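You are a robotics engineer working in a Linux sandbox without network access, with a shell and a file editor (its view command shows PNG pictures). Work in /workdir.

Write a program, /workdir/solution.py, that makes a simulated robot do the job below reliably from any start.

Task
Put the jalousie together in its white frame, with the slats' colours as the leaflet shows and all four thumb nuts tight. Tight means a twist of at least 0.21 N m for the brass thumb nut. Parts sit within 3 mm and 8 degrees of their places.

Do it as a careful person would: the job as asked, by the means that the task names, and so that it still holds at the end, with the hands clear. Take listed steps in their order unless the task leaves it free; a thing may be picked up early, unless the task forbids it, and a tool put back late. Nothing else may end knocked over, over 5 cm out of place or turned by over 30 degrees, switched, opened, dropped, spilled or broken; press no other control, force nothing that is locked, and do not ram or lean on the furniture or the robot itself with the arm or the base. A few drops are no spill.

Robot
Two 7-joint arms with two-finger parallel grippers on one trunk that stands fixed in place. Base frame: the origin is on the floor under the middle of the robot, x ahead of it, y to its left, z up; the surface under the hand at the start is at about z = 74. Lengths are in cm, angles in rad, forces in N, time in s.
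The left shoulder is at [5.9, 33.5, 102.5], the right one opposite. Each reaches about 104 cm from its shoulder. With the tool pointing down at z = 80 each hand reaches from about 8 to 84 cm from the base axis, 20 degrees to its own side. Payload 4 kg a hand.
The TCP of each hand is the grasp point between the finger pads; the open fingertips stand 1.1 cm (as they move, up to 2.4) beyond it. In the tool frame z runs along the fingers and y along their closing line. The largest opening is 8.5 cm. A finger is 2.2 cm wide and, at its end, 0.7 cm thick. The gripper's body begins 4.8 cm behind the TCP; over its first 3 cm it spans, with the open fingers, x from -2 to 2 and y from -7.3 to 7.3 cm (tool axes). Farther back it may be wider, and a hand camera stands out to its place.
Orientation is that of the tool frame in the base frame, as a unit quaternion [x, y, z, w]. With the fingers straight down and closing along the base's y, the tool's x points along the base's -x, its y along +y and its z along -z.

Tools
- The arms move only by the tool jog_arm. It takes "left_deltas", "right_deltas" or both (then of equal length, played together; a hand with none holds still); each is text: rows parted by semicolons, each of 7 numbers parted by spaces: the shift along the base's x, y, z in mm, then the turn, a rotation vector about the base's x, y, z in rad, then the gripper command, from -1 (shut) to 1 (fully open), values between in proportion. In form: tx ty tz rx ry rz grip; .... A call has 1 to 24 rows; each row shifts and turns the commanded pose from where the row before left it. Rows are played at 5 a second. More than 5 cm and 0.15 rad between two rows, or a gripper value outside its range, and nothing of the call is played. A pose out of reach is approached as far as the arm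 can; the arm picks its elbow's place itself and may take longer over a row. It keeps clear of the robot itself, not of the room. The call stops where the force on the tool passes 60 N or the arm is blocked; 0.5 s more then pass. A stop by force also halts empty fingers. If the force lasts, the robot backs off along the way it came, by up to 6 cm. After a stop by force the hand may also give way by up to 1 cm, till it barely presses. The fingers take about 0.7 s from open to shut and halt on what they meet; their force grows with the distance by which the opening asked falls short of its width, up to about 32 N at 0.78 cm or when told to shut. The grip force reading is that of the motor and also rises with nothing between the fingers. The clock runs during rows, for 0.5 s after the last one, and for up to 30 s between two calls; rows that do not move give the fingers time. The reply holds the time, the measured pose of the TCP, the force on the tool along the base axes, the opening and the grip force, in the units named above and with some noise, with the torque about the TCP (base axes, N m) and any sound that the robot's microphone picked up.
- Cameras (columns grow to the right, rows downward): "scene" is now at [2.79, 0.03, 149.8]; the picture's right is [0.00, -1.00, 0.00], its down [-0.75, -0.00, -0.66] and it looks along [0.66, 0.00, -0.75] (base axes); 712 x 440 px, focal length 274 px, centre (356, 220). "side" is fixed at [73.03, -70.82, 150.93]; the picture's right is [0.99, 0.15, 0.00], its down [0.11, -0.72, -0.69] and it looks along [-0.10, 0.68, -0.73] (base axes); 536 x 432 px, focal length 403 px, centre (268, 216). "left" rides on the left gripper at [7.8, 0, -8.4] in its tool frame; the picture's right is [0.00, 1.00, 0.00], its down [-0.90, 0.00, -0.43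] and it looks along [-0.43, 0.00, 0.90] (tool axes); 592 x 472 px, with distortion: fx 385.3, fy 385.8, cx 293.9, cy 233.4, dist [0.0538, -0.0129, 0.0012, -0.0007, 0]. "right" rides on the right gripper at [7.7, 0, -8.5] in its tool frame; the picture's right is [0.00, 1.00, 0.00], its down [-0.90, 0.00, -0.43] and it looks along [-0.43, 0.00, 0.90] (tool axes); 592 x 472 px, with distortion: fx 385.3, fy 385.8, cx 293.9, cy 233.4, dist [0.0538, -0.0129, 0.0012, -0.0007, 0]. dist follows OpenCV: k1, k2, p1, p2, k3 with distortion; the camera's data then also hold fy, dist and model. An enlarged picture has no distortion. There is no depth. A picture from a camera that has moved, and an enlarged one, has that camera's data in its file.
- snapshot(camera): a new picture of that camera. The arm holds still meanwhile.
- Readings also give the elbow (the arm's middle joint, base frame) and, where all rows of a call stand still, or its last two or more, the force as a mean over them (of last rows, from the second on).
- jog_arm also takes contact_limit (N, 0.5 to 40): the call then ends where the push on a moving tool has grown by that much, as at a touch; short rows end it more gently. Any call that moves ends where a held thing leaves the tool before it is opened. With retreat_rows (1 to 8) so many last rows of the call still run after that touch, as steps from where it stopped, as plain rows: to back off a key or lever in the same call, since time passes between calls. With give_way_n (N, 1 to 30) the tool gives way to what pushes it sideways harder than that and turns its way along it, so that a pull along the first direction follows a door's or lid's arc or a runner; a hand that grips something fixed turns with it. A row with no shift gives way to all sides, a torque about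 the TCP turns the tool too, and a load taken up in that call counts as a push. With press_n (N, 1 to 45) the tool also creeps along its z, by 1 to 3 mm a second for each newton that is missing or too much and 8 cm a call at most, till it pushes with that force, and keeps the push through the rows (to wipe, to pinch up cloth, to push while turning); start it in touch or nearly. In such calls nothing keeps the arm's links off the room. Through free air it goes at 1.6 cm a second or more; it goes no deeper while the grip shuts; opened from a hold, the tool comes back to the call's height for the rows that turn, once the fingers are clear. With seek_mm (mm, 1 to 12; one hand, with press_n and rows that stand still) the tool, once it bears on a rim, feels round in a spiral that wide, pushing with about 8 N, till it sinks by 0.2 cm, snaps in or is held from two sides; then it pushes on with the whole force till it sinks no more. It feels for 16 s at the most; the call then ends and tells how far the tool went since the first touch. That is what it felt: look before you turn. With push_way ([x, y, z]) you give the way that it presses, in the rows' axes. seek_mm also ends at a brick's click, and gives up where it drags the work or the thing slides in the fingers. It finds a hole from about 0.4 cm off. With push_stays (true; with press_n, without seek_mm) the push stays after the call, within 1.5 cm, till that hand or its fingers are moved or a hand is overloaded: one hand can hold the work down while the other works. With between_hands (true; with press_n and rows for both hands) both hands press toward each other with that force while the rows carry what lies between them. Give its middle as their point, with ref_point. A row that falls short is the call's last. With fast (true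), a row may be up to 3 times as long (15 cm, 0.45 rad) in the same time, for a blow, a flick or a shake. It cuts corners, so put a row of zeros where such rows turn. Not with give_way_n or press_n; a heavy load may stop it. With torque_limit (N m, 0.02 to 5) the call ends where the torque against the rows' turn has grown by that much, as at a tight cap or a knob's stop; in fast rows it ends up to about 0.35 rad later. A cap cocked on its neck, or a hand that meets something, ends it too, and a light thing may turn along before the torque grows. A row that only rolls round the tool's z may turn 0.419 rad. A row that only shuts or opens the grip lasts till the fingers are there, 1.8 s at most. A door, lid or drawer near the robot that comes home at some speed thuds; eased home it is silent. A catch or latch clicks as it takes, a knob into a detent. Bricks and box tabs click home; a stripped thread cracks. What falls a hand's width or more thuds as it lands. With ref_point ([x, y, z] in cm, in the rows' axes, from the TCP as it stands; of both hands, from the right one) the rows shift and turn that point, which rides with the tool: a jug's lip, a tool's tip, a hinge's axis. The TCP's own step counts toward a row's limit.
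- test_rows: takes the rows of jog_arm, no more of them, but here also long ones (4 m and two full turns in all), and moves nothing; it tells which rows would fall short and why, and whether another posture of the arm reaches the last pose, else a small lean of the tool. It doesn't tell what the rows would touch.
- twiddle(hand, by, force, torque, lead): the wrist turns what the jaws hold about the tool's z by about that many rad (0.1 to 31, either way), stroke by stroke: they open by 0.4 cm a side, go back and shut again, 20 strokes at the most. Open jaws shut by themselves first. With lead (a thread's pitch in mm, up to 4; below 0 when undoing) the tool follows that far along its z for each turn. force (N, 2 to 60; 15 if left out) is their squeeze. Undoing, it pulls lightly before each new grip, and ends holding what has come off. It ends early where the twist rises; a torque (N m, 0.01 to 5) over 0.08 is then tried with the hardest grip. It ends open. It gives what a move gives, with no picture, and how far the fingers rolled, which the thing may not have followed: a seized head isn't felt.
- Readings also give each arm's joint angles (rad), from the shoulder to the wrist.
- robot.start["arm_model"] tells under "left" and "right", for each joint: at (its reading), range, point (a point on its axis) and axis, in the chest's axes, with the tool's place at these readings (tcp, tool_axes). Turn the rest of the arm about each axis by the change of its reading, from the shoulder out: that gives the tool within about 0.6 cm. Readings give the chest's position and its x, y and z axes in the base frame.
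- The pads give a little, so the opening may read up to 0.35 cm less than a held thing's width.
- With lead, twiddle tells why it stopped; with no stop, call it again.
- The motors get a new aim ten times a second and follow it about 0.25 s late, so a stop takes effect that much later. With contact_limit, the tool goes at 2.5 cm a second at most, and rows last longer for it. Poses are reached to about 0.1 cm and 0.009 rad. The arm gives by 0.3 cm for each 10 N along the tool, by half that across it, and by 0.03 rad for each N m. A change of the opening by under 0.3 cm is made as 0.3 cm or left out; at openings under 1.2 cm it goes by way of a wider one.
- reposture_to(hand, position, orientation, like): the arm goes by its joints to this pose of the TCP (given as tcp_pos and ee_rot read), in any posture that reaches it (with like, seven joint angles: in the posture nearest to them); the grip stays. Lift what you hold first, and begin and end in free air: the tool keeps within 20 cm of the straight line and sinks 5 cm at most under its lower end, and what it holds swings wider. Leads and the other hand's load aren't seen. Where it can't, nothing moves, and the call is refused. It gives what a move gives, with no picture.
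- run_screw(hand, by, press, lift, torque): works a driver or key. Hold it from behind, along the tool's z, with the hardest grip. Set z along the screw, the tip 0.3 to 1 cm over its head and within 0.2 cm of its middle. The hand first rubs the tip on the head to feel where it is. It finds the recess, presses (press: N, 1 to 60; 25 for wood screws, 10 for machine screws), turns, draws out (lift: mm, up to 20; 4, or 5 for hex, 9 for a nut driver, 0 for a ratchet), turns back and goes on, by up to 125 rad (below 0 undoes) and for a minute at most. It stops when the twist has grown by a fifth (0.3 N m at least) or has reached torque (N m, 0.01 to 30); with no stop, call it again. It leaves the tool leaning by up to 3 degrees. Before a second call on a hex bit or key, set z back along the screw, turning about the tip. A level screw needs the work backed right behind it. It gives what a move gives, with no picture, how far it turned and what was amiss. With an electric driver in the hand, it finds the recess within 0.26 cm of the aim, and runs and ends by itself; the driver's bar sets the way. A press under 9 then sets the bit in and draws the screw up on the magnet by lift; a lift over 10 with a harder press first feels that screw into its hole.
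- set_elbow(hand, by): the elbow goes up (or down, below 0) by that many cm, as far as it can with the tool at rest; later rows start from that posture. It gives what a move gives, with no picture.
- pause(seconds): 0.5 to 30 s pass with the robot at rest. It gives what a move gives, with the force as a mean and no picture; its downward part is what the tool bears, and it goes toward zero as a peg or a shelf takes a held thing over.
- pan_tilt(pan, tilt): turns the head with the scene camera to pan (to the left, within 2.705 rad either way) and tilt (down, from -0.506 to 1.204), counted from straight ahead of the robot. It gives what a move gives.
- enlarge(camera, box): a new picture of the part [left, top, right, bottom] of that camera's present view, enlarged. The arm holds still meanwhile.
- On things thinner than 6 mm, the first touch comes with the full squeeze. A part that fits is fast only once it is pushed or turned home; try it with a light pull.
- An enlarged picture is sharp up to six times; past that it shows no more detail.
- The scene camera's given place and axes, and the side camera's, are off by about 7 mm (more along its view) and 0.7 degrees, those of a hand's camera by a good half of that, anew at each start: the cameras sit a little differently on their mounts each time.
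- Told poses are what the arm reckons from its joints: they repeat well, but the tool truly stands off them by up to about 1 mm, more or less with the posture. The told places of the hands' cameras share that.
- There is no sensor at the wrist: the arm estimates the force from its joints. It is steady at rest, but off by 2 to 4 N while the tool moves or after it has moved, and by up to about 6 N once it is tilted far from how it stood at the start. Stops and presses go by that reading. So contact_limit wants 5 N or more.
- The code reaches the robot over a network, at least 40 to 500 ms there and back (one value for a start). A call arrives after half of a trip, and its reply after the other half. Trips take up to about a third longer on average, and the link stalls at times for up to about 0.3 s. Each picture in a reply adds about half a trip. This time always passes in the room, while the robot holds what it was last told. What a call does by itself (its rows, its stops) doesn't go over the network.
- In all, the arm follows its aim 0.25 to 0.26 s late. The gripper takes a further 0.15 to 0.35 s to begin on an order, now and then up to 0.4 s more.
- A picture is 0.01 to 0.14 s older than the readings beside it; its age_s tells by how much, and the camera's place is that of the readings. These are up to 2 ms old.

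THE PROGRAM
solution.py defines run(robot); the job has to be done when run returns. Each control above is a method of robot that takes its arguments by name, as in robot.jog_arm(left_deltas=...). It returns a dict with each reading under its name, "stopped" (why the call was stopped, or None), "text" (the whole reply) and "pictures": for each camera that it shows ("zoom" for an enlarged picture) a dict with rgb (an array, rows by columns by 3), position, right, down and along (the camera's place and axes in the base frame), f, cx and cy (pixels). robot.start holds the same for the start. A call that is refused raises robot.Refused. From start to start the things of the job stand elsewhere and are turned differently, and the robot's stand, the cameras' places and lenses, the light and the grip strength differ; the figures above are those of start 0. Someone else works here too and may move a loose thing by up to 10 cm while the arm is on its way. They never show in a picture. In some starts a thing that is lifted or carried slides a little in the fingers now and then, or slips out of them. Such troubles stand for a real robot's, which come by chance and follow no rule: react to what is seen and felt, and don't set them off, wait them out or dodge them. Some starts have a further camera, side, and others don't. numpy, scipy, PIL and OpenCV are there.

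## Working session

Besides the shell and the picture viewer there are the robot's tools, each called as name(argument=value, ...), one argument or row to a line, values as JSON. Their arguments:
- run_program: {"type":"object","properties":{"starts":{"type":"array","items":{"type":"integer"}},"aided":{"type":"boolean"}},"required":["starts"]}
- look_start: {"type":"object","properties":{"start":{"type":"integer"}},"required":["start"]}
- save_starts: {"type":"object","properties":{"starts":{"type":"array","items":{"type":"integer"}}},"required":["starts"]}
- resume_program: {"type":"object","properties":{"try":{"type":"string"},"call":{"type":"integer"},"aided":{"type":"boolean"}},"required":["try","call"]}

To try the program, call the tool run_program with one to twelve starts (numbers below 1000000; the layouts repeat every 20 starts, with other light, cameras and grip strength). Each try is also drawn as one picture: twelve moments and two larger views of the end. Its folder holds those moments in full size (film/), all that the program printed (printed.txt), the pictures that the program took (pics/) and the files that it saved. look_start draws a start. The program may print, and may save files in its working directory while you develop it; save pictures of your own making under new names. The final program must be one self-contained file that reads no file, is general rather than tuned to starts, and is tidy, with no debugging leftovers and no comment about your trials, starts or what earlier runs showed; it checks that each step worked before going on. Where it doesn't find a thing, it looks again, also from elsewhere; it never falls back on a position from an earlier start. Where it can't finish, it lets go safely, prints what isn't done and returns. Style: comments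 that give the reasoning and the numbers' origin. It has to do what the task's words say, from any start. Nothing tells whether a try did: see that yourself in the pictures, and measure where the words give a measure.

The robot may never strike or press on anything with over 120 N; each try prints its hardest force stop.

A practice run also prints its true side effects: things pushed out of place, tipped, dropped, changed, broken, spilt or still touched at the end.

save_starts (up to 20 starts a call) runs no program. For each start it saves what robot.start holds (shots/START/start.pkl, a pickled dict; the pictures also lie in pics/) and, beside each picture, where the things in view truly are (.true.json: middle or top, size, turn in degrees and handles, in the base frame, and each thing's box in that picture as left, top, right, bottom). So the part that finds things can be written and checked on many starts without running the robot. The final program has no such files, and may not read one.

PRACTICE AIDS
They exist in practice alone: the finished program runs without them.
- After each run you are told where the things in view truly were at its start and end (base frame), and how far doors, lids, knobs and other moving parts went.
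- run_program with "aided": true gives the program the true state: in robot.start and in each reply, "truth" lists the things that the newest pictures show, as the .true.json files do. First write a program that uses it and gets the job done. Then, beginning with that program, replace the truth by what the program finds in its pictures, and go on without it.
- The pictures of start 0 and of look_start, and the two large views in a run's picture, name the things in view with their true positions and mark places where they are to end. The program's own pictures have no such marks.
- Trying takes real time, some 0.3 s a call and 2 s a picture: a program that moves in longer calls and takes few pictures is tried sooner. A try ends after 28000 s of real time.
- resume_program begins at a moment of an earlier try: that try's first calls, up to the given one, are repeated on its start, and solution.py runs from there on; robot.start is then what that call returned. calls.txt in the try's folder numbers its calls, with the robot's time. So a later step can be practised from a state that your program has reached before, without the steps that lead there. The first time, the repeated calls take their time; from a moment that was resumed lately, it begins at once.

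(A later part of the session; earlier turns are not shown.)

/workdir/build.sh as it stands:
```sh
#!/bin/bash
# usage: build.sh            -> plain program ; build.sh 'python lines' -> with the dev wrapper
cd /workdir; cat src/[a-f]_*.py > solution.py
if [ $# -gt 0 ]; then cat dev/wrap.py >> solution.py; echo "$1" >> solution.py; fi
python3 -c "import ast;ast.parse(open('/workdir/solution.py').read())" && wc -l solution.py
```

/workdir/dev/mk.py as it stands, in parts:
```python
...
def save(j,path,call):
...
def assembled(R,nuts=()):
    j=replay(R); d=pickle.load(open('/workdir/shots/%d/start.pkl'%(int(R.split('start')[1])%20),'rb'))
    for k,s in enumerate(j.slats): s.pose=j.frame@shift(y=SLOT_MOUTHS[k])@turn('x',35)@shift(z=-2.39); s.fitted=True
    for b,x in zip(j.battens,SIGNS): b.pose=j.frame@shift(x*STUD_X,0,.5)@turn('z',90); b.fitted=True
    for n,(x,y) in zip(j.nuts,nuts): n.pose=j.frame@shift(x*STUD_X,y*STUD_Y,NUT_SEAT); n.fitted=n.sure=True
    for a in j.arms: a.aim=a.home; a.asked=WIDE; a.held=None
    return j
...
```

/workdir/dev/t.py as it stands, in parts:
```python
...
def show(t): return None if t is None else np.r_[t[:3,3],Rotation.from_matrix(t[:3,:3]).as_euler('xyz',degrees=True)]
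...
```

```bash
cd /workdir && export OMP_NUM_THREADS=1 OPENBLAS_NUM_THREADS=1 && sed -n 60,120p dev/t.py; python - <<'E'
__name__='x'
exec(open('dev/mk.py').read())
j=assembled('042_start408',[(1,1)]); j.met=[]; save(j,'/tmp/r408.pkl',720); print(show(j.frame), list(j.__dict__))
E
```

```text
    for i in ks:
        vs,sh,t=fv(run,i); ims+=[draw(v,[(sh,t)],k) for v in vs]
    mont(ims,cols)
def callpic(run,n):
    p=glob.glob(rd(run)+'/pics/%03d_*.png'%n)[0]; d=json.load(open(p[:-4]+'.json')); d['rgb']=cv2.imread(p)[...,::-1].copy(); return d,os.path.basename(p)[:-4].split('_')[1]
def replay(run,upto='get_ready'):
    """A Job whose get_ready is replayed from a plain run's pictures."""
    base=state('018_start21','s07'); j=object.__new__(Job); j.__dict__.update(base.__dict__)
    j.frame=j.bare=None; j.table=74.; j.fixtures=[]; j.mounts={c:np.eye(4) for c in('scene','left','right')}
    j.slats=[Part(SLAT,c) for c in('yellow','teal') for _ in range(4)]; j.battens=[Part(BATTEN,'white') for _ in range(2)]; j.nuts=[Part(NUT,'yellow') for _ in range(4)]
    j.numbers=sorted(int(os.path.basename(p).split('_')[0]) for p in glob.glob(rd(run)+'/pics/*.png') if not os.path.basename(p).startswith('000')); j.at=0
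    def get(n):
        d,cam=callpic(run,n); cam='scene' if cam=='zoom' else cam; blind=[]
        if cam!='scene':
            arm=getattr(j,cam); blind=gripper(WIDE).placed(View(d).told@inverse(arm.camera))
        v=View(d,j.mounts[cam],blind); v.n=n; return v
    def nxt(*a,**k):
        j.at=min(n for n in j.numbers if n>j.at); return get(j.at)
    calls=[int(l.split()[0]) for l in open(rd(run)+'/calls.txt') if l.split()[-1] in('snapshot','enlarge')]
    j.get=lambda c:get(j.numbers[calls.index(c)]); j.snap=j.zoom=j.look=nxt; j.look_twice=lambda *a:[nxt(),nxt()]; j.park=lambda *a:None; j.link.call=lambda *a,**k:None
    j.calibrate(); j.map_table(); j.colours=j.read_leaflet(); j.find_stock(j.battens,ON_TRAY,TRAY); j.find_stock(j.slats,IN_RACK,RACK)
    return j
def bycall(run,cs,cols=3,sc=0.7):
    numbers=sorted(int(os.path.basename(p).split('_')[0]) for p in glob.glob(rd(run)+'/pics/*.png') if not os.path.basename(p).startswith('000'))
    calls=[int(l.split()[0]) for l in open(rd(run)+'/calls.txt') if l.split()[-1] in('snapshot','enlarge')]
    ims=[]
    for c in cs:
        im=callpic(run,numbers[calls.index(c)])[0]['rgb']; im=cv2.resize(im,(592,int(im.shape[0]*592/im.shape[1]))); cv2.putText(im,str(c),(5,30),0,1,(255,0,255),2); ims.append(im)
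    mont(ims,cols,sc)
[58.87  4.36 78.37 -0.   -0.   -0.01] ['frame', 'bare', 'table', 'fixtures', 'slats', 'battens', 'nuts', 'mounts', 'overview', 'colours', 'link', 'arms', 'left', 'right', 'numbers', 'at', 'get', 'snap', 'zoom', 'look', 'look_twice', 'park', 'met']
```

resume_program(
  try="042_start408",
  call=720,
  aided=true,
)

```text
start 408: the program ran to its end; ended at 1804 s after 153 calls; force stops 0; side effects: none; picture: runs/043_start408/film.png
truly, at the start (base frame, cm): jalousie slat middle [60.5, 42.6, 76.8], turned -90.0 degrees; jalousie slat middle [60.5, 31.8, 76.8], turned -90.0 degrees; jalousie slat middle [60.5, 39.9, 76.8], turned -90.0 degrees; jalousie slat middle [60.5, 29.1, 76.8], turned -90.0 degrees; jalousie slat middle [60.5, 37.2, 76.8], turned -90.0 degrees; jalousie slat middle [60.5, 26.4, 76.8], turned -90.0 degrees; jalousie slat middle [60.5, 34.5, 76.8], turned -90.0 degrees; jalousie slat middle [60.5, 23.7, 76.8], turned -90.0 degrees; cover batten middle [57.2, -17.0, 76.3], turned 0.0 degrees; cover batten middle [57.2, -22.8, 76.3], turned 0.0 degrees; brass thumb nut middle [45.9, 1.5, 74.9], turned 158.0 degrees; brass thumb nut middle [42.8, -9.1, 74.9], turned 6.0 degrees; brass thumb nut middle [60.9, -31.8, 75.7], turned 66.0 degrees; brass thumb nut middle [66.0, -30.3, 75.7], turned -61.0 degrees; jalousie frame middle [59.0, 4.5, 77.3], turned -90.0 degrees; jalousie leaflet middle [81.9, 25.7, 87.3], turned -90.0 degrees
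truly, at the end (base frame, cm): jalousie slat middle [59.1, 13.8, 76.3], turned 90.0 degrees; jalousie slat middle [59.1, 11.1, 76.3], turned 90.0 degrees; jalousie slat middle [59.1, 8.4, 76.3], turned 90.0 degrees; jalousie slat middle [59.0, 5.7, 76.3], turned 90.0 degrees; jalousie slat middle [59.1, 3.0, 76.3], turned 90.0 degrees; jalousie slat middle [58.9, 0.3, 76.3], turned -90.0 degrees; jalousie slat middle [59.0, -2.4, 76.3], turned 90.0 degrees; jalousie slat middle [59.0, -5.1, 76.3], turned 90.0 degrees; cover batten middle [66.5, 4.5, 78.8], turned -90.0 degrees; cover batten middle [51.7, 4.4, 78.8], turned 90.0 degrees; brass thumb nut middle [45.9, 1.5, 74.9], turned 158.0 degrees; brass thumb nut middle [66.5, 16.8, 80.2], turned 37.0 degrees; brass thumb nut middle [60.9, -31.8, 75.7], turned 67.0 degrees; brass thumb nut middle [66.3, -8.0, 80.2], turned -83.0 degrees; trigger stick middle [48.0, -57.3, 80.7], turned -90.0 degrees; lever rest middle [48.0, -52.2, 78.3], turned -90.0 degrees
done t 1803.3 pics 12
```

```bash
cd /workdir && ./build.sh; grep -v "register\|frame_in" runs/043_start408/log.txt | sed 's/  */ /g; s/\[ /[/g; s/ TRUE//; s/ q \[[^]]*\]//' | cut -c1-190 | sed -n 1,200p | awk 'NR<22 || NR>44' | head -120
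```

```text
2019 solution.py
1291.0 frame [58.81 4.46 78.37][-0. 0. 0.] (0, [1], [0.96, 1.0])
1291.0 STEP 12 the far right nut call 722
1291.0 frame [58.83 4.46 78.37][-0. -0. 0.] (1, [3], [0.97, 1.0])
1291.0 blobs nut 4 [[69.0, -48.0, 75.0], [61.0, -32.0, 76.0], [66.0, -30.0, 76.0], [60.0, -45.0, 75.0], [59.0, -42.0, 75.0]]
1291.0 detect nut None (2, [4], [0.42, 1.0]) 1.7s 
1291.0 detect nut [60.65 -31.9 75.89][0. 0. 95.9] (3, [4], [0.86, 1.0]) 1.4s [60.9, -31.8, 75.7] yaw 67.0 tilt 0 err [-0.25 -0.1 0.19]
1291.0 detect nut None (5, [4], [0.86, 1.0]) 1.5s 
1291.0 detect nut [65.73 -30.32 75.88][0. 0. -89.9] (6, [4], [0.92, 1.0]) 1.4s [66.0, -30.3, 75.7] yaw -60.0 tilt 0 err [-0.27 -0.02 0.18]
1291.0 detect nut [64.86 -29.91 77.68][0. -0. 91.1] (7, [4], [0.96, 1.0]) 1.4s [66.0, -30.3, 75.7] yaw -60.0 tilt 0 err [-1.14 0.39 1.98]
1291.0 detect nut None (8, [4], [0.52, 1.0]) 1.5s 
1291.0 detect nut None (9, [4], [0.54, 1.0]) 2.0s 
1291.0 blobs nut 5 [[58.0, 10.0, 79.0], [46.0, 1.0, 75.0], [57.0, 5.0, 79.0]]
1291.0 detect nut None (10, [5], [0.23, 1.0]) 1.8s 
1291.0 detect nut [46.25 1.35 74.17][0.9 1. -171.7] (11, [5], [0.94, 1.0]) 2.2s [45.9, 1.5, 74.9] yaw 158.0 tilt 0 err [0.35 -0.15 -0.73]
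1312.8 detect nut [65.83 -30.39 75.88][0. -0. 89.2] (12, [6, 7], [0.96, 0.99]) 3.2s [66.0, -30.3, 75.7] yaw -60.0 tilt 0 err [-0.17 -0.09 0.18]
1312.8 plan nut [65.8 -30.4 75.9] 0.2s right cost 4.6 w 2.5 grip [-0.55 -0.32 2.09][-0. -20. 30.] skew 0 goal [66.22 -7.94 80.99][-0. 0. 30.]
1321.4 detect nut [65.83 -30.34 75.88][-0. 0. 30.4] (15, [8], [0.82, 0.97]) 0.4s [66.0, -30.3, 75.7] yaw -60.0 tilt 0 err [-0.17 -0.04 0.18]
1328.0 feel right short -0.07 err [-0.05 0. -0.08 -0.23 -0.17 0.17] F [1.3 1.3 1.7] 
1329.2 held right gap 2.52 20.9 [65.9, -30.3, 75.7] yaw -59.0 tilt 0 err [-0.09 -0.03 0.18]
1330.5 feel right short -0.04 err [0.05 -0.01 0.04 -0.03 -0.2 -0.03] F [0. 0.4 0. ] [66.0, -30.3, 76.9] yaw -59.0 tilt 1 err [-0.12 -0. 0.23]
1333.6 gauge [-0.1 0.04 0. -0.12 0.26 -0. ] (17, [9], [0.93, 0.95]) [66.3, -7.9, 83.3] yaw -60.0 tilt 0 err [-0.13 -0.02 0.15]
1559.8 wind 19 asked 2.3 gap 2.52 3.7 T [0.1 -0.11 -0.07] F [0.2 1.4 -1.2] e [0.01 0.02 0.02 -0.11 -0.37 -0.12] [66.4, -8.0, 80.4] yaw -140.0 tilt 0 err 
1569.8 wind 19 asked 2.3 gap 2.52 4.1 T [-0.14 0.5 0.17] F [3.4 1.8 0.6] e [0.03 0. 0.13 -0.02 -0.16 0. ] [66.4, -8.0, 80.4] yaw 140.0 tilt 0 err [
1595.7 wind 29 asked 2.3 gap 2.52 4.0 T [-0.09 -0.01 0.19] F [-0.7 2.3 1. ] e [-0.01 0.03 0.03 -0.21 -0.1 -0.09] [66.4, -8.0, 80.4] yaw 60.0 tilt 0 err [-
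1605.6 wind 19 asked 2.3 gap 2.52 3.4 T [-0.31 0.43 -0.06] F [2.9 2.5 1.4] e [0.05 0.03 0.03 -0.31 -0.2 -0.02] [66.4, -8.0, 80.3] yaw -20.0 tilt 0 err [
1615.6 wind 19 asked 2.3 gap 2.52 3.5 T [0.01 0.33 0.1 ] F [4.6 2.7 0.8] e [0.07 0. 0.06 -0.18 -0.19 -0.37] [66.4, -8.0, 80.3] yaw -100.0 tilt 0 err 
1629.5 wind 28 asked 2.3 gap 2.52 3.8 T [-0.3 0.04 0.15] F [-0.3 1.7 -1.3] e [-0.04 -0.04 0.15 -0.2 -0.38 0.03] [66.4, -8.0, 80.3] yaw -180.0 tilt 0 err 
1642.7 wind 20 asked 2.3 gap 2.52 4.2 T [0.08 0.41 0.28] F [3. -0.4 1.2] e [0.05 0.02 -0.05 0.32 0.15 -0.12] [66.3, -8.0, 80.3] yaw 100.0 tilt 0 err [
1648.2 wind 19 asked 2.3 gap 2.52 4.1 T [0.06 0.44 0.02] F [6.1 1.3 -0.4] e [0.08 0. 0.04 0.47 0.16 -0.36] [66.3, -8.0, 80.2] yaw 20.0 tilt 0 err [-
1658.6 wind 28 asked 2.3 gap 2.52 4.3 T [-0.2 0.18 0.1 ] F [0.6 1.8 1.9] e [0. 0.04 0.01 0.05 0.18 -0.13] [66.3, -8.0, 80.2] yaw -59.0 tilt 0 err [
1665.1 wind 19 asked 2.3 gap 2.59 20.4 T [-0.1 0.25 0.26] F [2.5 4. -0.1] e [-0. 0. 0.07 0.1 -0.07 0.2 ] [66.4, -8.0, 80.2] yaw -76.0 tilt 0 err [
1678.3 wind 20 asked 2.3 gap 2.88 20.8 T [-0.22 0. 0.32] F [3.1 1.1 0. ] e [0.08 0.02 -0.06 0.15 -0.03 0.29] [66.3, -8.0, 80.2] yaw -77.0 tilt 0 err [
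1679.8 wind 1 asked 2.3 gap 2.88 20.4 T [-0.06 -0.03 0.17] F [-0.2 -0.8 -2.4] e [-0.01 -0. -0.03 -0.04 -0. 0.59] [66.3, -8.0, 80.2] yaw -77.0 tilt 0 err [
1680.5 wind 1 asked 2.3 gap 2.88 20.5 T [-0.09 0.13 0.22] F [1.3 0.3 -1.4] e [0.02 -0.02 -0. 0.13 0.26 0.08] [66.3, -8.0, 80.2] yaw -78.0 tilt 0 err [
1681.3 wind 1 asked 2.3 gap 2.84 20.8 T [-0.31 0.5 -0.09] F [4.7 2.5 0.7] e [0.08 -0.02 0.02 0.14 0.32 0.14] [66.3, -8.0, 80.2] yaw -78.0 tilt 0 err [
1686.2 wind 11 asked 2.3 gap 2.77 19.0 T [0.03 0.16 -0.05] F [1.8 1. 0.8] e [-0.01 0.07 0.12 -0.01 0.26 0.13] [66.3, -8.0, 80.2] yaw -77.0 tilt 0 err [
1687.7 wind 1 asked 2.3 gap 2.66 17.4 T [-0.08 0.01 -0.08] F [-0.7 1.6 0.3] e [-0.06 0. 0.12 0.11 0.33 0.06] [66.3, -8.0, 80.2] yaw -77.0 tilt 0 err [
1689.0 wind 1 asked 2.3 gap 2.52 18.6 T [0.11 0.53 -0.05] F [0.8 -1.9 1.9] e [-0.04 0.01 0.09 -0.18 0.32 -0.22] [66.3, -8.0, 80.2] yaw -77.0 tilt 0 err [
1689.9 wind 2 asked 0.0 gap 2.52 18.2 T [0.05 0.21 0.33] F [1.8 -0.7 1.5] e [-0.01 0.03 0.09 -0.21 0.18 0.63] [66.3, -8.0, 80.2] yaw -77.0 tilt 0 err [
1690.7 wind 1 asked 0.0 gap 2.52 18.3 T [0.08 0.06 0.42] F [1.8 -0.9 2.8] e [-0. 0.03 0.08 -0.18 -0.13 0.75] [66.3, -8.0, 80.2] yaw -79.0 tilt 0 err [
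1691.4 wind 1 asked 0.0 gap 2.59 19.7 T [0.09 0.01 0.56] F [1.6 -0.4 1.2] e [0.01 0.05 0.06 -0.3 -0.01 0.89] [66.3, -8.0, 80.2] yaw -79.0 tilt 0 err [
1692.6 twist_felt 3 asked 0.0 gap 2.59 19.6 T [0. 0.07 0.5 ] F [1.3 -0.1 1.3] e [0.01 0.05 0.06 -0.29 0.13 0.54] [66.3, -8.0, 80.2] yaw -79.0 tilt 0 err [
1694.9 twist_felt 3 asked 3.7 gap 3.71 0.1 T [-0.09 0.02 0.21] F [0.3 0.1 1.7] e [0.01 0.04 0.06 0.26 0.22 0.03] [66.3, -8.0, 80.2] yaw -79.0 tilt 0 err [
1701.8 wind 21 asked 2.3 gap 2.88 20.6 T [-0.22 0.42 0.35] F [4.9 0.3 -0.7] e [0.01 -0.02 -0.02 -0.12 0.03 0.55] [66.3, -8.0, 80.2] yaw -80.0 tilt 0 err [
1702.6 wind 1 asked 2.3 gap 2.88 20.7 T [-0.13 -0.02 0.18] F [3.9 -1.5 0.9] e [0.04 0.01 -0. 0.19 -0.13 0.16] [66.3, -8.0, 80.2] yaw -80.0 tilt 0 err [
1703.3 wind 1 asked 2.3 gap 2.88 20.7 T [-0.11 0.39 0.12] F [2.4 -1.3 -0.3] e [-0.03 -0. 0.01 -0.18 0.52 0.03] [66.3, -8.0, 80.2] yaw -80.0 tilt 0 err [
1708.3 wind 11 asked 2.3 gap 2.84 20.2 T [-0.05 0.3 0.22] F [2. 0.2 0.8] e [-0.02 0. 0.08 0.05 0.27 0.35] [66.4, -8.0, 80.2] yaw -80.0 tilt 0 err [
1709.0 wind 1 asked 2.3 gap 2.77 18.2 T [-0.13 0.11 -0.06] F [1.9 1.5 -0.2] e [0.04 0.05 0.08 0.11 0.25 -0. ] [66.4, -8.0, 80.2] yaw -80.0 tilt 0 err [
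1709.8 wind 1 asked 2.3 gap 2.63 16.2 T [-0.21 0.29 0.05] F [1.5 1. -0.1] e [0.01 -0.02 0.08 0.13 0.25 -0.04] [66.4, -8.0, 80.2] yaw -80.0 tilt 0 err [
1711.2 wind 1 asked 2.3 gap 2.52 17.8 T [-0.07 0.17 0.28] F [3.9 -0.4 -0.1] e [0.04 0.06 0.11 0.17 -0.05 -0.07] [66.3, -8.0, 80.2] yaw -80.0 tilt 0 err [
1712.2 wind 2 asked 0.0 gap 2.52 18.5 T [-0.28 0. 0.49] F [5. 1.2 -1.1] e [0.04 0.06 0.11 0.04 0.13 0.7 ] [66.3, -8.0, 80.2] yaw -80.0 tilt 0 err [
1712.9 wind 1 asked 0.0 gap 2.59 19.0 T [-0.24 -0.13 0.39] F [4. 0.2 -0.1] e [0.07 0.07 0.1 -0. 0.01 0.86] [66.3, -8.0, 80.2] yaw -80.0 tilt 0 err [
1714.1 twist_felt 3 asked 0.0 gap 2.59 19.3 T [-0.17 -0.1 0.18] F [4.7 0.6 -0.2] e [0.07 0.07 0.1 0.03 0.04 0.61] [66.3, -8.0, 80.2] yaw -80.0 tilt 0 err [
1716.6 twist_felt 3 asked 3.7 gap 3.71 0.0 T [0.06 0.09 0.17] F [1.4 -0.4 -2. ] e [-0.02 0.07 0.07 -0.01 0.05 0.13] [66.3, -8.0, 80.2] yaw -80.0 tilt 0 err [
1727.9 wind 21 asked 2.3 gap 2.88 21.1 T [0.07 0.37 0.38] F [5.4 -2.3 0.1] e [0.02 0. -0.01 0.08 0.1 0.29] [66.3, -8.0, 80.2] yaw -81.0 tilt 0 err [
1728.7 wind 1 asked 2.3 gap 2.88 20.4 T [-0.14 0.18 0.18] F [2. -1.4 0.1] e [-0.02 -0.01 -0.03 -0.31 0.2 0.48] [66.3, -8.0, 80.2] yaw -81.0 tilt 0 err [
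1729.4 wind 1 asked 2.3 gap 2.88 21.0 T [-0.24 0.19 0.15] F [3. -1.7 -1.1] e [0.06 0.03 0.02 0.11 0.09 0.15] [66.3, -8.0, 80.2] yaw -81.0 tilt 0 err [
1734.2 wind 11 asked 2.3 gap 2.84 20.4 T [-0.02 -0.06 0.03] F [1.4 1. 0.3] e [-0.03 0.05 0.09 0. 0.26 0.09] [66.3, -8.0, 80.2] yaw -81.0 tilt 0 err [
1734.9 wind 1 asked 2.3 gap 2.77 18.2 T [0.09 0.15 0.09] F [1.7 -0.5 -0.1] e [0.02 0.05 0.08 0.2 0.12 0.1 ] [66.3, -8.0, 80.2] yaw -81.0 tilt 0 err [
1736.1 wind 1 asked 2.3 gap 2.63 20.1 T [-0.32 0.17 -0.06] F [2. 2.1 0.5] e [0.01 0.05 0.1 -0.03 0.27 -0.31] [66.3, -8.0, 80.2] yaw -81.0 tilt 0 err [
1736.8 wind 1 asked 2.3 gap 2.52 17.8 T [-0.09 0.38 0.21] F [1.2 0.7 2.5] e [0.02 0.04 0.1 0.06 0.33 0.07] [66.3, -8.0, 80.2] yaw -81.0 tilt 0 err [
1737.8 wind 2 asked 0.0 gap 2.52 18.3 T [-0.2 -0.05 0.52] F [1.9 0.7 -1. ] e [0.03 0.07 0.08 -0.02 0.04 0.84] [66.3, -8.0, 80.2] yaw -81.0 tilt 0 err [
1738.5 wind 1 asked 0.0 gap 2.59 18.8 T [-0.17 0.36 0.36] F [3.8 0.6 -0.4] e [0.07 0.09 0.07 -0.05 0.32 0.86] [66.3, -8.0, 80.2] yaw -81.0 tilt 0 err [
1739.7 twist_felt 3 asked 0.0 gap 2.59 18.8 T [-0.33 0.29 0.36] F [5.6 1.1 -0.5] e [0.06 0.09 0.07 -0.07 0.19 0.51] [66.3, -8.0, 80.2] yaw -81.0 tilt 0 err [
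1742.0 twist_felt 3 asked 3.7 gap 3.71 0.1 T [-0.11 0.28 0.03] F [1.7 0.8 0.6] e [-0.02 0.06 0.07 -0.01 0.26 0.01] [66.3, -8.0, 80.2] yaw -81.0 tilt 0 err [
1754.6 wind 21 asked 2.3 gap 2.88 21.0 T [-0.24 0.27 0.16] F [0.8 0.3 -0.8] e [0.05 0. -0.05 0.11 0.13 0.47] [66.3, -8.0, 80.2] yaw -82.0 tilt 0 err [
1755.4 wind 1 asked 2.3 gap 2.88 20.8 T [0.05 0.27 0.2 ] F [2.8 -1.5 -1.1] e [-0.01 -0.04 -0.01 0.06 0.26 0.03] [66.3, -8.0, 80.2] yaw -82.0 tilt 0 err [
1756.1 wind 1 asked 2.3 gap 2.88 21.0 T [0.13 0.19 0.06] F [2.5 -1.6 -1.5] e [0.1 0. 0.03 0.13 0.31 0.34] [66.3, -8.0, 80.2] yaw -82.0 tilt 0 err [
1761.6 wind 11 asked 2.3 gap 2.84 19.1 T [0.02 0.14 0.12] F [0.9 -1.1 3.1] e [0. 0.09 0.19 -0.13 0.17 -0.14] [66.3, -8.0, 80.2] yaw -81.0 tilt 0 err [
1762.4 wind 1 asked 2.3 gap 2.77 18.1 T [0.05 0.1 0.1 ] F [0.3 -0.2 2.7] e [0.01 0.07 0.14 0.06 0.26 0.07] [66.3, -8.0, 80.2] yaw -81.0 tilt 0 err [
1763.9 wind 1 asked 2.3 gap 2.63 20.1 T [-0.26 0.18 -0.32] F [1.8 3.7 2.3] e [-0.02 0.05 0.11 0.2 0.19 -0.39] [66.3, -8.0, 80.2] yaw -81.0 tilt 0 err [
1764.7 wind 1 asked 2.3 gap 2.52 17.8 T [-0.16 0.26 -0.01] F [2.6 3.2 1. ] e [0.01 0.01 0.1 -0.02 0.23 0.31] [66.3, -8.0, 80.2] yaw -81.0 tilt 0 err [
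1765.6 wind 2 asked 0.0 gap 2.56 18.6 T [-0.32 -0.07 0.41] F [1.2 2.6 -0.9] e [0.04 0.04 0.09 -0.08 0.1 0.59] [66.3, -8.0, 80.2] yaw -81.0 tilt 0 err [
1766.4 wind 1 asked 0.0 gap 2.59 19.7 T [-0.31 -0.09 0.4 ] F [0.7 2. 0.1] e [0.05 0.07 0.08 -0.2 -0.15 0.72] [66.3, -8.0, 80.2] yaw -82.0 tilt 0 err [
1767.1 wind 1 asked 0.0 gap 2.63 20.2 T [-0.2 -0.14 0.4 ] F [3.1 0.8 -0.9] e [0.07 0.07 0.07 0.19 -0.03 0.75] [66.3, -8.0, 80.2] yaw -82.0 tilt 0 err [
1768.3 twist_felt 3 asked 0.0 gap 2.63 20.3 T [-0.2 -0.11 0.29] F [3.5 0.8 -1. ] e [0.07 0.07 0.07 0.21 0.12 0.4 ] [66.3, -8.0, 80.2] yaw -82.0 tilt 0 err [
1770.6 twist_felt 3 asked 3.7 gap 3.74 0.1 T [-0.31 0.12 -0.16] F [1.4 1.7 -1.1] e [0.02 0.05 0.03 0.18 0.13 -0.08] [66.3, -8.0, 80.2] yaw -82.0 tilt 0 err [
1779.8 wind 20 asked 2.3 gap 2.88 20.6 T [-0.42 0.29 0.14] F [3.1 2.3 -0.2] e [-0.06 -0.02 -0.07 -0.2 0.3 0.29] [66.3, -8.0, 80.2] yaw -82.0 tilt 0 err [
1780.8 wind 1 asked 2.3 gap 2.88 20.5 T [-0.03 0.4 0.2 ] F [2.5 1. 0.1] e [-0.09 -0.02 -0.03 -0.19 0.05 0.34] [66.3, -8.0, 80.2] yaw -83.0 tilt 0 err [
1785.3 wind 11 asked 2.3 gap 2.88 20.1 T [0. -0.17 -0.02] F [0.3 4.2 -0.3] e [-0.09 -0.01 0.1 -0.02 0.08 0.07] [66.3, -8.0, 80.2] yaw -82.0 tilt 0 err [
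1786.1 wind 1 asked 2.3 gap 2.81 18.6 T [-0.26 0.14 0.07] F [-1.8 1.8 1.4] e [-0.1 -0.08 0.13 -0.28 0.27 0.19] [66.3, -8.0, 80.2] yaw -82.0 tilt 0 err [
1787.0 wind 1 asked 2.3 gap 2.74 17.3 T [-0.07 0.29 0.01] F [0.4 1.1 -0.9] e [-0.11 -0.11 0.08 -0.1 -0.02 0.03] [66.4, -8.0, 80.2] yaw -82.0 tilt 0 err [
1788.3 wind 1 asked 2.3 gap 2.59 18.5 T [-0.34 0.12 -0.14] F [-0.3 2.3 1.7] e [-0.1 -0.1 0.08 0.05 0.12 -0.2 ] [66.4, -8.0, 80.2] yaw -82.0 tilt 0 err [
1789.0 wind 1 asked 2.3 gap 2.56 19.0 T [-0.14 0. 0.3 ] F [-0.7 0.9 0.9] e [-0.12 -0.07 0.08 -0.17 0.12 0.73] [66.4, -8.0, 80.2] yaw -82.0 tilt 0 err [
1790.7 wind 2 asked 0.0 gap 2.59 19.4 T [0.05 0.02 0.09] F [-0.6 0.7 1.7] e [-0.1 -0.05 0.08 -0.21 -0.21 0.5 ] [66.3, -8.0, 80.2] yaw -83.0 tilt 0 err [
1791.5 wind 1 asked 0.0 gap 2.63 20.0 T [0.31 0.08 0.56] F [1.9 -1.2 2.2] e [-0.05 -0.02 0.07 -0.42 -0.13 0.55] [66.3, -8.0, 80.2] yaw -83.0 tilt 0 err [
1792.2 wind 1 asked 0.0 gap 2.66 20.9 T [0.11 -0.24 0.37] F [0.8 0.2 0.1] e [-0.02 -0.01 0.07 -0.48 0.21 0.9 ] [66.3, -8.0, 80.2] yaw -83.0 tilt 0 err [
1793.4 twist_felt 3 asked 0.0 gap 2.66 20.7 T [0.03 -0.24 0.24] F [0.4 0. -0.7] e [-0.02 -0.01 0.06 -0.45 0.23 0.65] [66.3, -8.0, 80.2] yaw -83.0 tilt 0 err [
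1795.7 twist_felt 3 asked 3.7 gap 3.71 0.0 T [-0.05 -0.26 -0.11] F [-1.6 0.9 -1.7] e [-0.04 -0.06 0.02 -0.18 0.09 -0.02] [66.3, -8.0, 80.2] yaw -83.0 tilt 0 err [
1803.3 best_of nut [66.26 -7.93 80.23][-0.1 0. 7.4] (22, [11, 12], [0.72, 0.94]) 0.3s [66.3, -8.0, 80.2] yaw -83.0 tilt 0 err [-0.04 0.07 0.03]
1803.3 END call 868
```

```bash
cd /workdir && nproc; uptime; for r in runs/03[1-9]* runs/04*; do echo $r $(stat -c %y $r/calls.txt | cut -c12-19) $(wc -l < $r/calls.txt); done; grep -h "held .* gap 2.5" runs/0[0-3]*/log.txt -H | awk '{split($1,a,"/"); for(i=1;i<=NF;i++) if($i=="gap") print a[2], $(i+2)}' | awk '{s[$1]=s[$1]" "$2} END{for(k in s) print k, s[k]}' | sort | cut -c1-70
```

```text
2
 10:32:51 up 20:34,  0 users,  load average: 0.01, 0.01, 0.00
runs/031_start302 00:00:00 1493
runs/031_start307 00:00:00 1022
runs/031_start312 00:00:00 883
runs/031_start319 00:00:00 1119
runs/032_start319 00:00:00 788
runs/033_start319 00:00:00 861
runs/034_start319 00:00:00 672
runs/035_start303 00:00:00 965
runs/035_start305 00:00:00 973
runs/035_start322 00:00:00 1076
runs/035_start333 00:00:00 1220
runs/036_start333 00:00:00 557
runs/037_start333 00:00:00 538
runs/038_start333 00:00:00 546
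runs/039_start333 00:00:00 546
runs/040_start305 00:00:00 130
runs/041_start333 00:00:00 548
runs/042_start408 00:00:00 1282
runs/042_start411 00:00:00 1241
runs/042_start415 00:00:00 893
runs/042_start417 00:00:00 1227
runs/043_start408 00:00:00 873
015_start1  35.3
016_start0  31.6 32.0 31.8 31.8 31.7
016_start10  23.2 24.5 23.8 24.1
016_start12  39.0 38.8 39.6 38.6
016_start14  35.1 35.1 35.0 35.1
016_start19  31.9 31.8
016_start6  37.9 37.5 37.7 37.9 37.6 38.0
017_start20  39.7 39.4 39.6 39.4 39.8 39.7 39.5 40.5
017_start32  42.3 42.0 41.7 41.8 41.7 41.8 41.9
017_start39  25.0 24.2 25.0 25.0 24.3
024_start40  42.0 41.3 42.0 42.3 41.7 42.7 41.5 41.7 41.7 41.9
024_start45  40.9 40.8 40.8 40.5 40.3 39.9 41.1
024_start52  33.5 33.7 34.2 33.8 34.1 34.2 33.9 33.9
024_start59  28.2 28.2 27.7 28.0 28.1 28.0 27.7 27.6 27.9 27.8 27.9
032_start319  30.5 30.7
033_start319  30.9 30.7
034_start319  31.2
036_start333  36.9
```

```bash
cd /workdir && cmp solution.py /tmp/final_v4.py
```

```text
(no output)
```

run_program(
  starts=[431,420,406,410],
)

```text
start 431: the program ran to its end; ended at 2273 s after 1127 calls; force stops 0; side effects: none; picture: runs/044_start431/film.png
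truly, at the start (base frame, cm): jalousie slat middle [75.5, 32.6, 76.8], turned -90.0 degrees; jalousie slat middle [75.5, 21.8, 76.8], turned -90.0 degrees; jalousie slat middle [75.5, 29.9, 76.8], turned -90.0 degrees; jalousie slat middle [75.5, 19.1, 76.8], turned -90.0 degrees; jalousie slat middle [75.5, 27.2, 76.8], turned -90.0 degrees; jalousie slat middle [75.5, 16.4, 76.8], turned -90.0 degrees; jalousie slat middle [75.5, 24.5, 76.8], turned -90.0 degrees; jalousie slat middle [75.5, 13.7, 76.8], turned -90.0 degrees; cover batten middle [72.2, -27.0, 76.3], turned 0.0 degrees; cover batten middle [72.2, -32.8, 76.3], turned 0.0 degrees; brass thumb nut middle [62.5, -48.3, 74.9], turned 32.0 degrees; brass thumb nut middle [74.8, -46.7, 74.9], turned -170.0 degrees; brass thumb nut middle [59.0, -42.9, 74.9], turned -135.0 degrees; brass thumb nut middle [82.1, -42.6, 75.7], turned -67.0 degrees; trigger stick middle [63.0, -67.3, 80.7], turned -90.0 degrees; lever rest middle [63.0, -62.2, 78.3], turned -90.0 degrees
truly, at the end (base frame, cm): jalousie slat middle [74.1, 3.8, 76.3], turned 90.0 degrees; jalousie slat middle [74.1, 1.1, 76.3], turned 90.0 degrees; jalousie slat middle [74.0, -1.6, 76.3], turned 90.0 degrees; jalousie slat middle [74.0, -4.3, 76.3], turned 90.0 degrees; jalousie slat middle [74.1, -7.0, 76.3], turned 90.0 degrees; jalousie slat middle [74.0, -9.7, 76.3], turned 90.0 degrees; jalousie slat middle [74.0, -12.4, 76.3], turned 90.0 degrees; jalousie slat middle [74.0, -15.1, 76.3], turned 90.0 degrees; cover batten middle [81.4, -5.7, 78.8], turned 90.0 degrees; cover batten middle [66.8, -5.7, 78.8], turned 90.0 degrees; brass thumb nut middle [66.7, 6.8, 80.2], turned 37.0 degrees; brass thumb nut middle [66.6, -18.0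, 80.2], turned -133.0 degrees; brass thumb nut middle [81.4, -18.0, 80.2], turned -158.0 degrees; brass thumb nut middle [81.5, 6.8, 80.2], turned -139.0 degrees; trigger stick middle [63.0, -67.3, 80.7], turned -90.0 degrees; lever rest middle [63.0, -62.2, 78.3], turned -90.0 degrees
the near right nut: the nut turns without getting tight
The jalousie is together.

start 420: the program ran to its end; ended at 3043 s after 1377 calls; force stops 0; side effects: none; picture: runs/044_start420/film.png
truly, at the start (base frame, cm): jalousie slat middle [75.5, 37.6, 76.8], turned -90.0 degrees; jalousie slat middle [75.5, 26.8, 76.8], turned -90.0 degrees; jalousie slat middle [75.5, 34.9, 76.8], turned -90.0 degrees; jalousie slat middle [75.5, 24.1, 76.8], turned -90.0 degrees; jalousie slat middle [75.5, 32.2, 76.8], turned -90.0 degrees; jalousie slat middle [75.5, 21.4, 76.8], turned -90.0 degrees; jalousie slat middle [75.5, 29.5, 76.8], turned -90.0 degrees; jalousie slat middle [75.5, 18.7, 76.8], turned -90.0 degrees; cover batten middle [72.2, -22.0, 76.3], turned 0.0 degrees; cover batten middle [72.2, -27.8, 76.3], turned 0.0 degrees; brass thumb nut middle [58.8, 4.9, 74.9], turned 52.0 degrees; brass thumb nut middle [67.0, -39.7, 75.2], turned 26.0 degrees; brass thumb nut middle [72.5, -41.5, 74.9], turned -28.0 degrees; brass thumb nut middle [74.7, -33.0, 75.7], turned 105.0 degrees; peg cap middle [63.0, -47.7, 75.8], turned -90.0 degrees; jalousie frame middle [74.0, -0.5, 77.3], turned -90.0 degrees
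truly, at the end (base frame, cm): jalousie slat middle [74.1, 9.0, 76.3], turned 90.0 degrees; jalousie slat middle [74.0, 6.3, 76.3], turned 90.0 degrees; jalousie slat middle [73.9, 3.6, 76.3], turned 90.0 degrees; jalousie slat middle [74.1, 0.9, 76.3], turned 90.0 degrees; jalousie slat middle [74.0, -1.8, 76.3], turned 90.0 degrees; jalousie slat middle [73.9, -4.5, 76.3], turned 90.0 degrees; jalousie slat middle [73.9, -7.2, 76.3], turned 90.0 degrees; jalousie slat middle [74.0, -9.9, 76.3], turned 90.0 degrees; cover batten middle [81.4, -0.4, 78.8], turned -90.0 degrees; cover batten middle [66.4, -0.4, 78.8], turned 90.0 degrees; brass thumb nut middle [81.4, 11.9, 80.2], turned -15.0 degrees; brass thumb nut middle [66.6, 12.0, 80.2], turned 34.0 degrees; brass thumb nut middle [66.5, -12.8, 80.2], turned 64.0 degrees; brass thumb nut middle [81.3, -12.9, 80.2], turned 80.0 degrees; trigger stick middle [63.0, -62.3, 80.7], turned -90.0 degrees; lever rest middle [63.0, -57.2, 78.3], turned -90.0 degrees
the near left nut: the nut turns without getting tight
the near left nut: the right arm stopped short (None)
The jalousie is together.

start 406: the program ran to its end; ended at 1833 s after 893 calls; force stops 0; side effects: none; picture: runs/044_start406/film.png
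truly, at the start (base frame, cm): jalousie slat middle [70.5, 32.6, 76.8], turned -90.0 degrees; jalousie slat middle [70.5, 21.8, 76.8], turned -90.0 degrees; jalousie slat middle [70.5, 29.9, 76.8], turned -90.0 degrees; jalousie slat middle [70.5, 19.1, 76.8], turned -90.0 degrees; jalousie slat middle [70.5, 27.2, 76.8], turned -90.0 degrees; jalousie slat middle [70.5, 16.4, 76.8], turned -90.0 degrees; jalousie slat middle [70.5, 24.5, 76.8], turned -90.0 degrees; jalousie slat middle [70.5, 13.7, 76.8], turned -90.0 degrees; cover batten middle [67.2, -27.0, 76.3], turned 0.0 degrees; cover batten middle [67.2, -32.8, 76.3], turned 0.0 degrees; brass thumb nut middle [51.8, -4.7, 74.9], turned -158.0 degrees; brass thumb nut middle [69.9, -22.5, 74.9], turned -76.0 degrees; brass thumb nut middle [62.0, -45.4, 74.9], turned -107.0 degrees; brass thumb nut middle [55.3, -45.1, 74.9], turned 78.0 degrees; jalousie frame middle [69.0, -5.5, 77.3], turned -90.0 degrees
truly, at the end (base frame, cm): jalousie slat middle [69.0, 3.8, 76.3], turned 90.0 degrees; jalousie slat middle [69.0, 1.1, 76.3], turned 90.0 degrees; jalousie slat middle [69.0, -1.6, 76.3], turned 90.0 degrees; jalousie slat middle [68.9, -4.3, 76.3], turned 90.0 degrees; jalousie slat middle [68.8, -7.0, 76.3], turned 90.0 degrees; jalousie slat middle [68.9, -9.7, 76.3], turned -90.0 degrees; jalousie slat middle [68.8, -12.4, 76.3], turned 90.0 degrees; jalousie slat middle [68.9, -15.1, 76.3], turned -90.0 degrees; cover batten middle [76.3, -5.5, 78.8], turned 90.0 degrees; cover batten middle [61.6, -5.6, 78.8], turned 90.0 degrees; brass thumb nut middle [76.3, -18.0, 80.2], turned -101.0 degrees; brass thumb nut middle [76.3, 6.8, 80.2], turned -157.0 degrees; brass thumb nut middle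 [61.5, 6.8, 80.2], turned -118.0 degrees; brass thumb nut middle [61.5, -18.0, 80.2], turned 104.0 degrees; trigger stick middle [58.0, -67.3, 80.7], turned -90.0 degrees; lever rest middle [58.0, -62.2, 78.3], turned -90.0 degrees
The jalousie is together.

start 410: the program ran to its end; ended at 1885 s after 905 calls; force stops 0; side effects: none; picture: runs/044_start410/film.png
truly, at the start (base frame, cm): jalousie slat middle [65.5, 27.6, 76.8], turned -90.0 degrees; jalousie slat middle [65.5, 16.8, 76.8], turned -90.0 degrees; jalousie slat middle [65.5, 24.9, 76.8], turned -90.0 degrees; jalousie slat middle [65.5, 14.1, 76.8], turned -90.0 degrees; jalousie slat middle [65.5, 22.2, 76.8], turned -90.0 degrees; jalousie slat middle [65.5, 11.4, 76.8], turned -90.0 degrees; jalousie slat middle [65.5, 19.5, 76.8], turned -90.0 degrees; jalousie slat middle [65.5, 8.7, 76.8], turned -90.0 degrees; cover batten middle [62.2, -32.0, 76.3], turned 0.0 degrees; cover batten middle [62.2, -37.8, 76.3], turned 0.0 degrees; brass thumb nut middle [46.9, -42.9, 74.9], turned 38.0 degrees; brass thumb nut middle [50.4, -41.7, 75.3], turned -102.0 degrees; brass thumb nut middle [70.9, -51.8, 74.9], turned -146.0 degrees; brass thumb nut middle [48.2, -52.8, 74.9], turned -101.0 degrees; jalousie frame middle [64.0, -10.5, 77.3], turned -90.0 degrees; jalousie leaflet middle [86.9, 10.7, 87.3], turned -90.0 degrees
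truly, at the end (base frame, cm): jalousie slat middle [64.0, -1.2, 76.3], turned 90.0 degrees; jalousie slat middle [63.9, -3.9, 76.3], turned -90.0 degrees; jalousie slat middle [63.9, -6.6, 76.3], turned 90.0 degrees; jalousie slat middle [64.0, -9.3, 76.3], turned -90.0 degrees; jalousie slat middle [63.8, -12.0, 76.3], turned -90.0 degrees; jalousie slat middle [63.9, -14.7, 76.3], turned -90.0 degrees; jalousie slat middle [64.0, -17.4, 76.3], turned -90.0 degrees; jalousie slat middle [63.9, -20.1, 76.3], turned -90.0 degrees; cover batten middle [71.4, -10.6, 78.8], turned 90.0 degrees; cover batten middle [56.6, -10.6, 78.8], turned 90.0 degrees; brass thumb nut middle [71.3, 1.8, 80.2], turned 56.0 degrees; brass thumb nut middle [56.5, -23.0, 80.2], turned 45.0 degrees; brass thumb nut middle [56.5, 1.8, 80.2], turned -45.0 degrees; brass thumb nut middle [71.3, -23.0, 80.2], turned -162.0 degrees; trigger stick middle [53.0, -72.3, 80.7], turned -90.0 degrees; lever rest middle [53.0, -67.2, 78.3], turned -90.0 degrees
the near batten: the batten isn't home
the far left nut: the left arm stopped short (None)
The jalousie is together.
```

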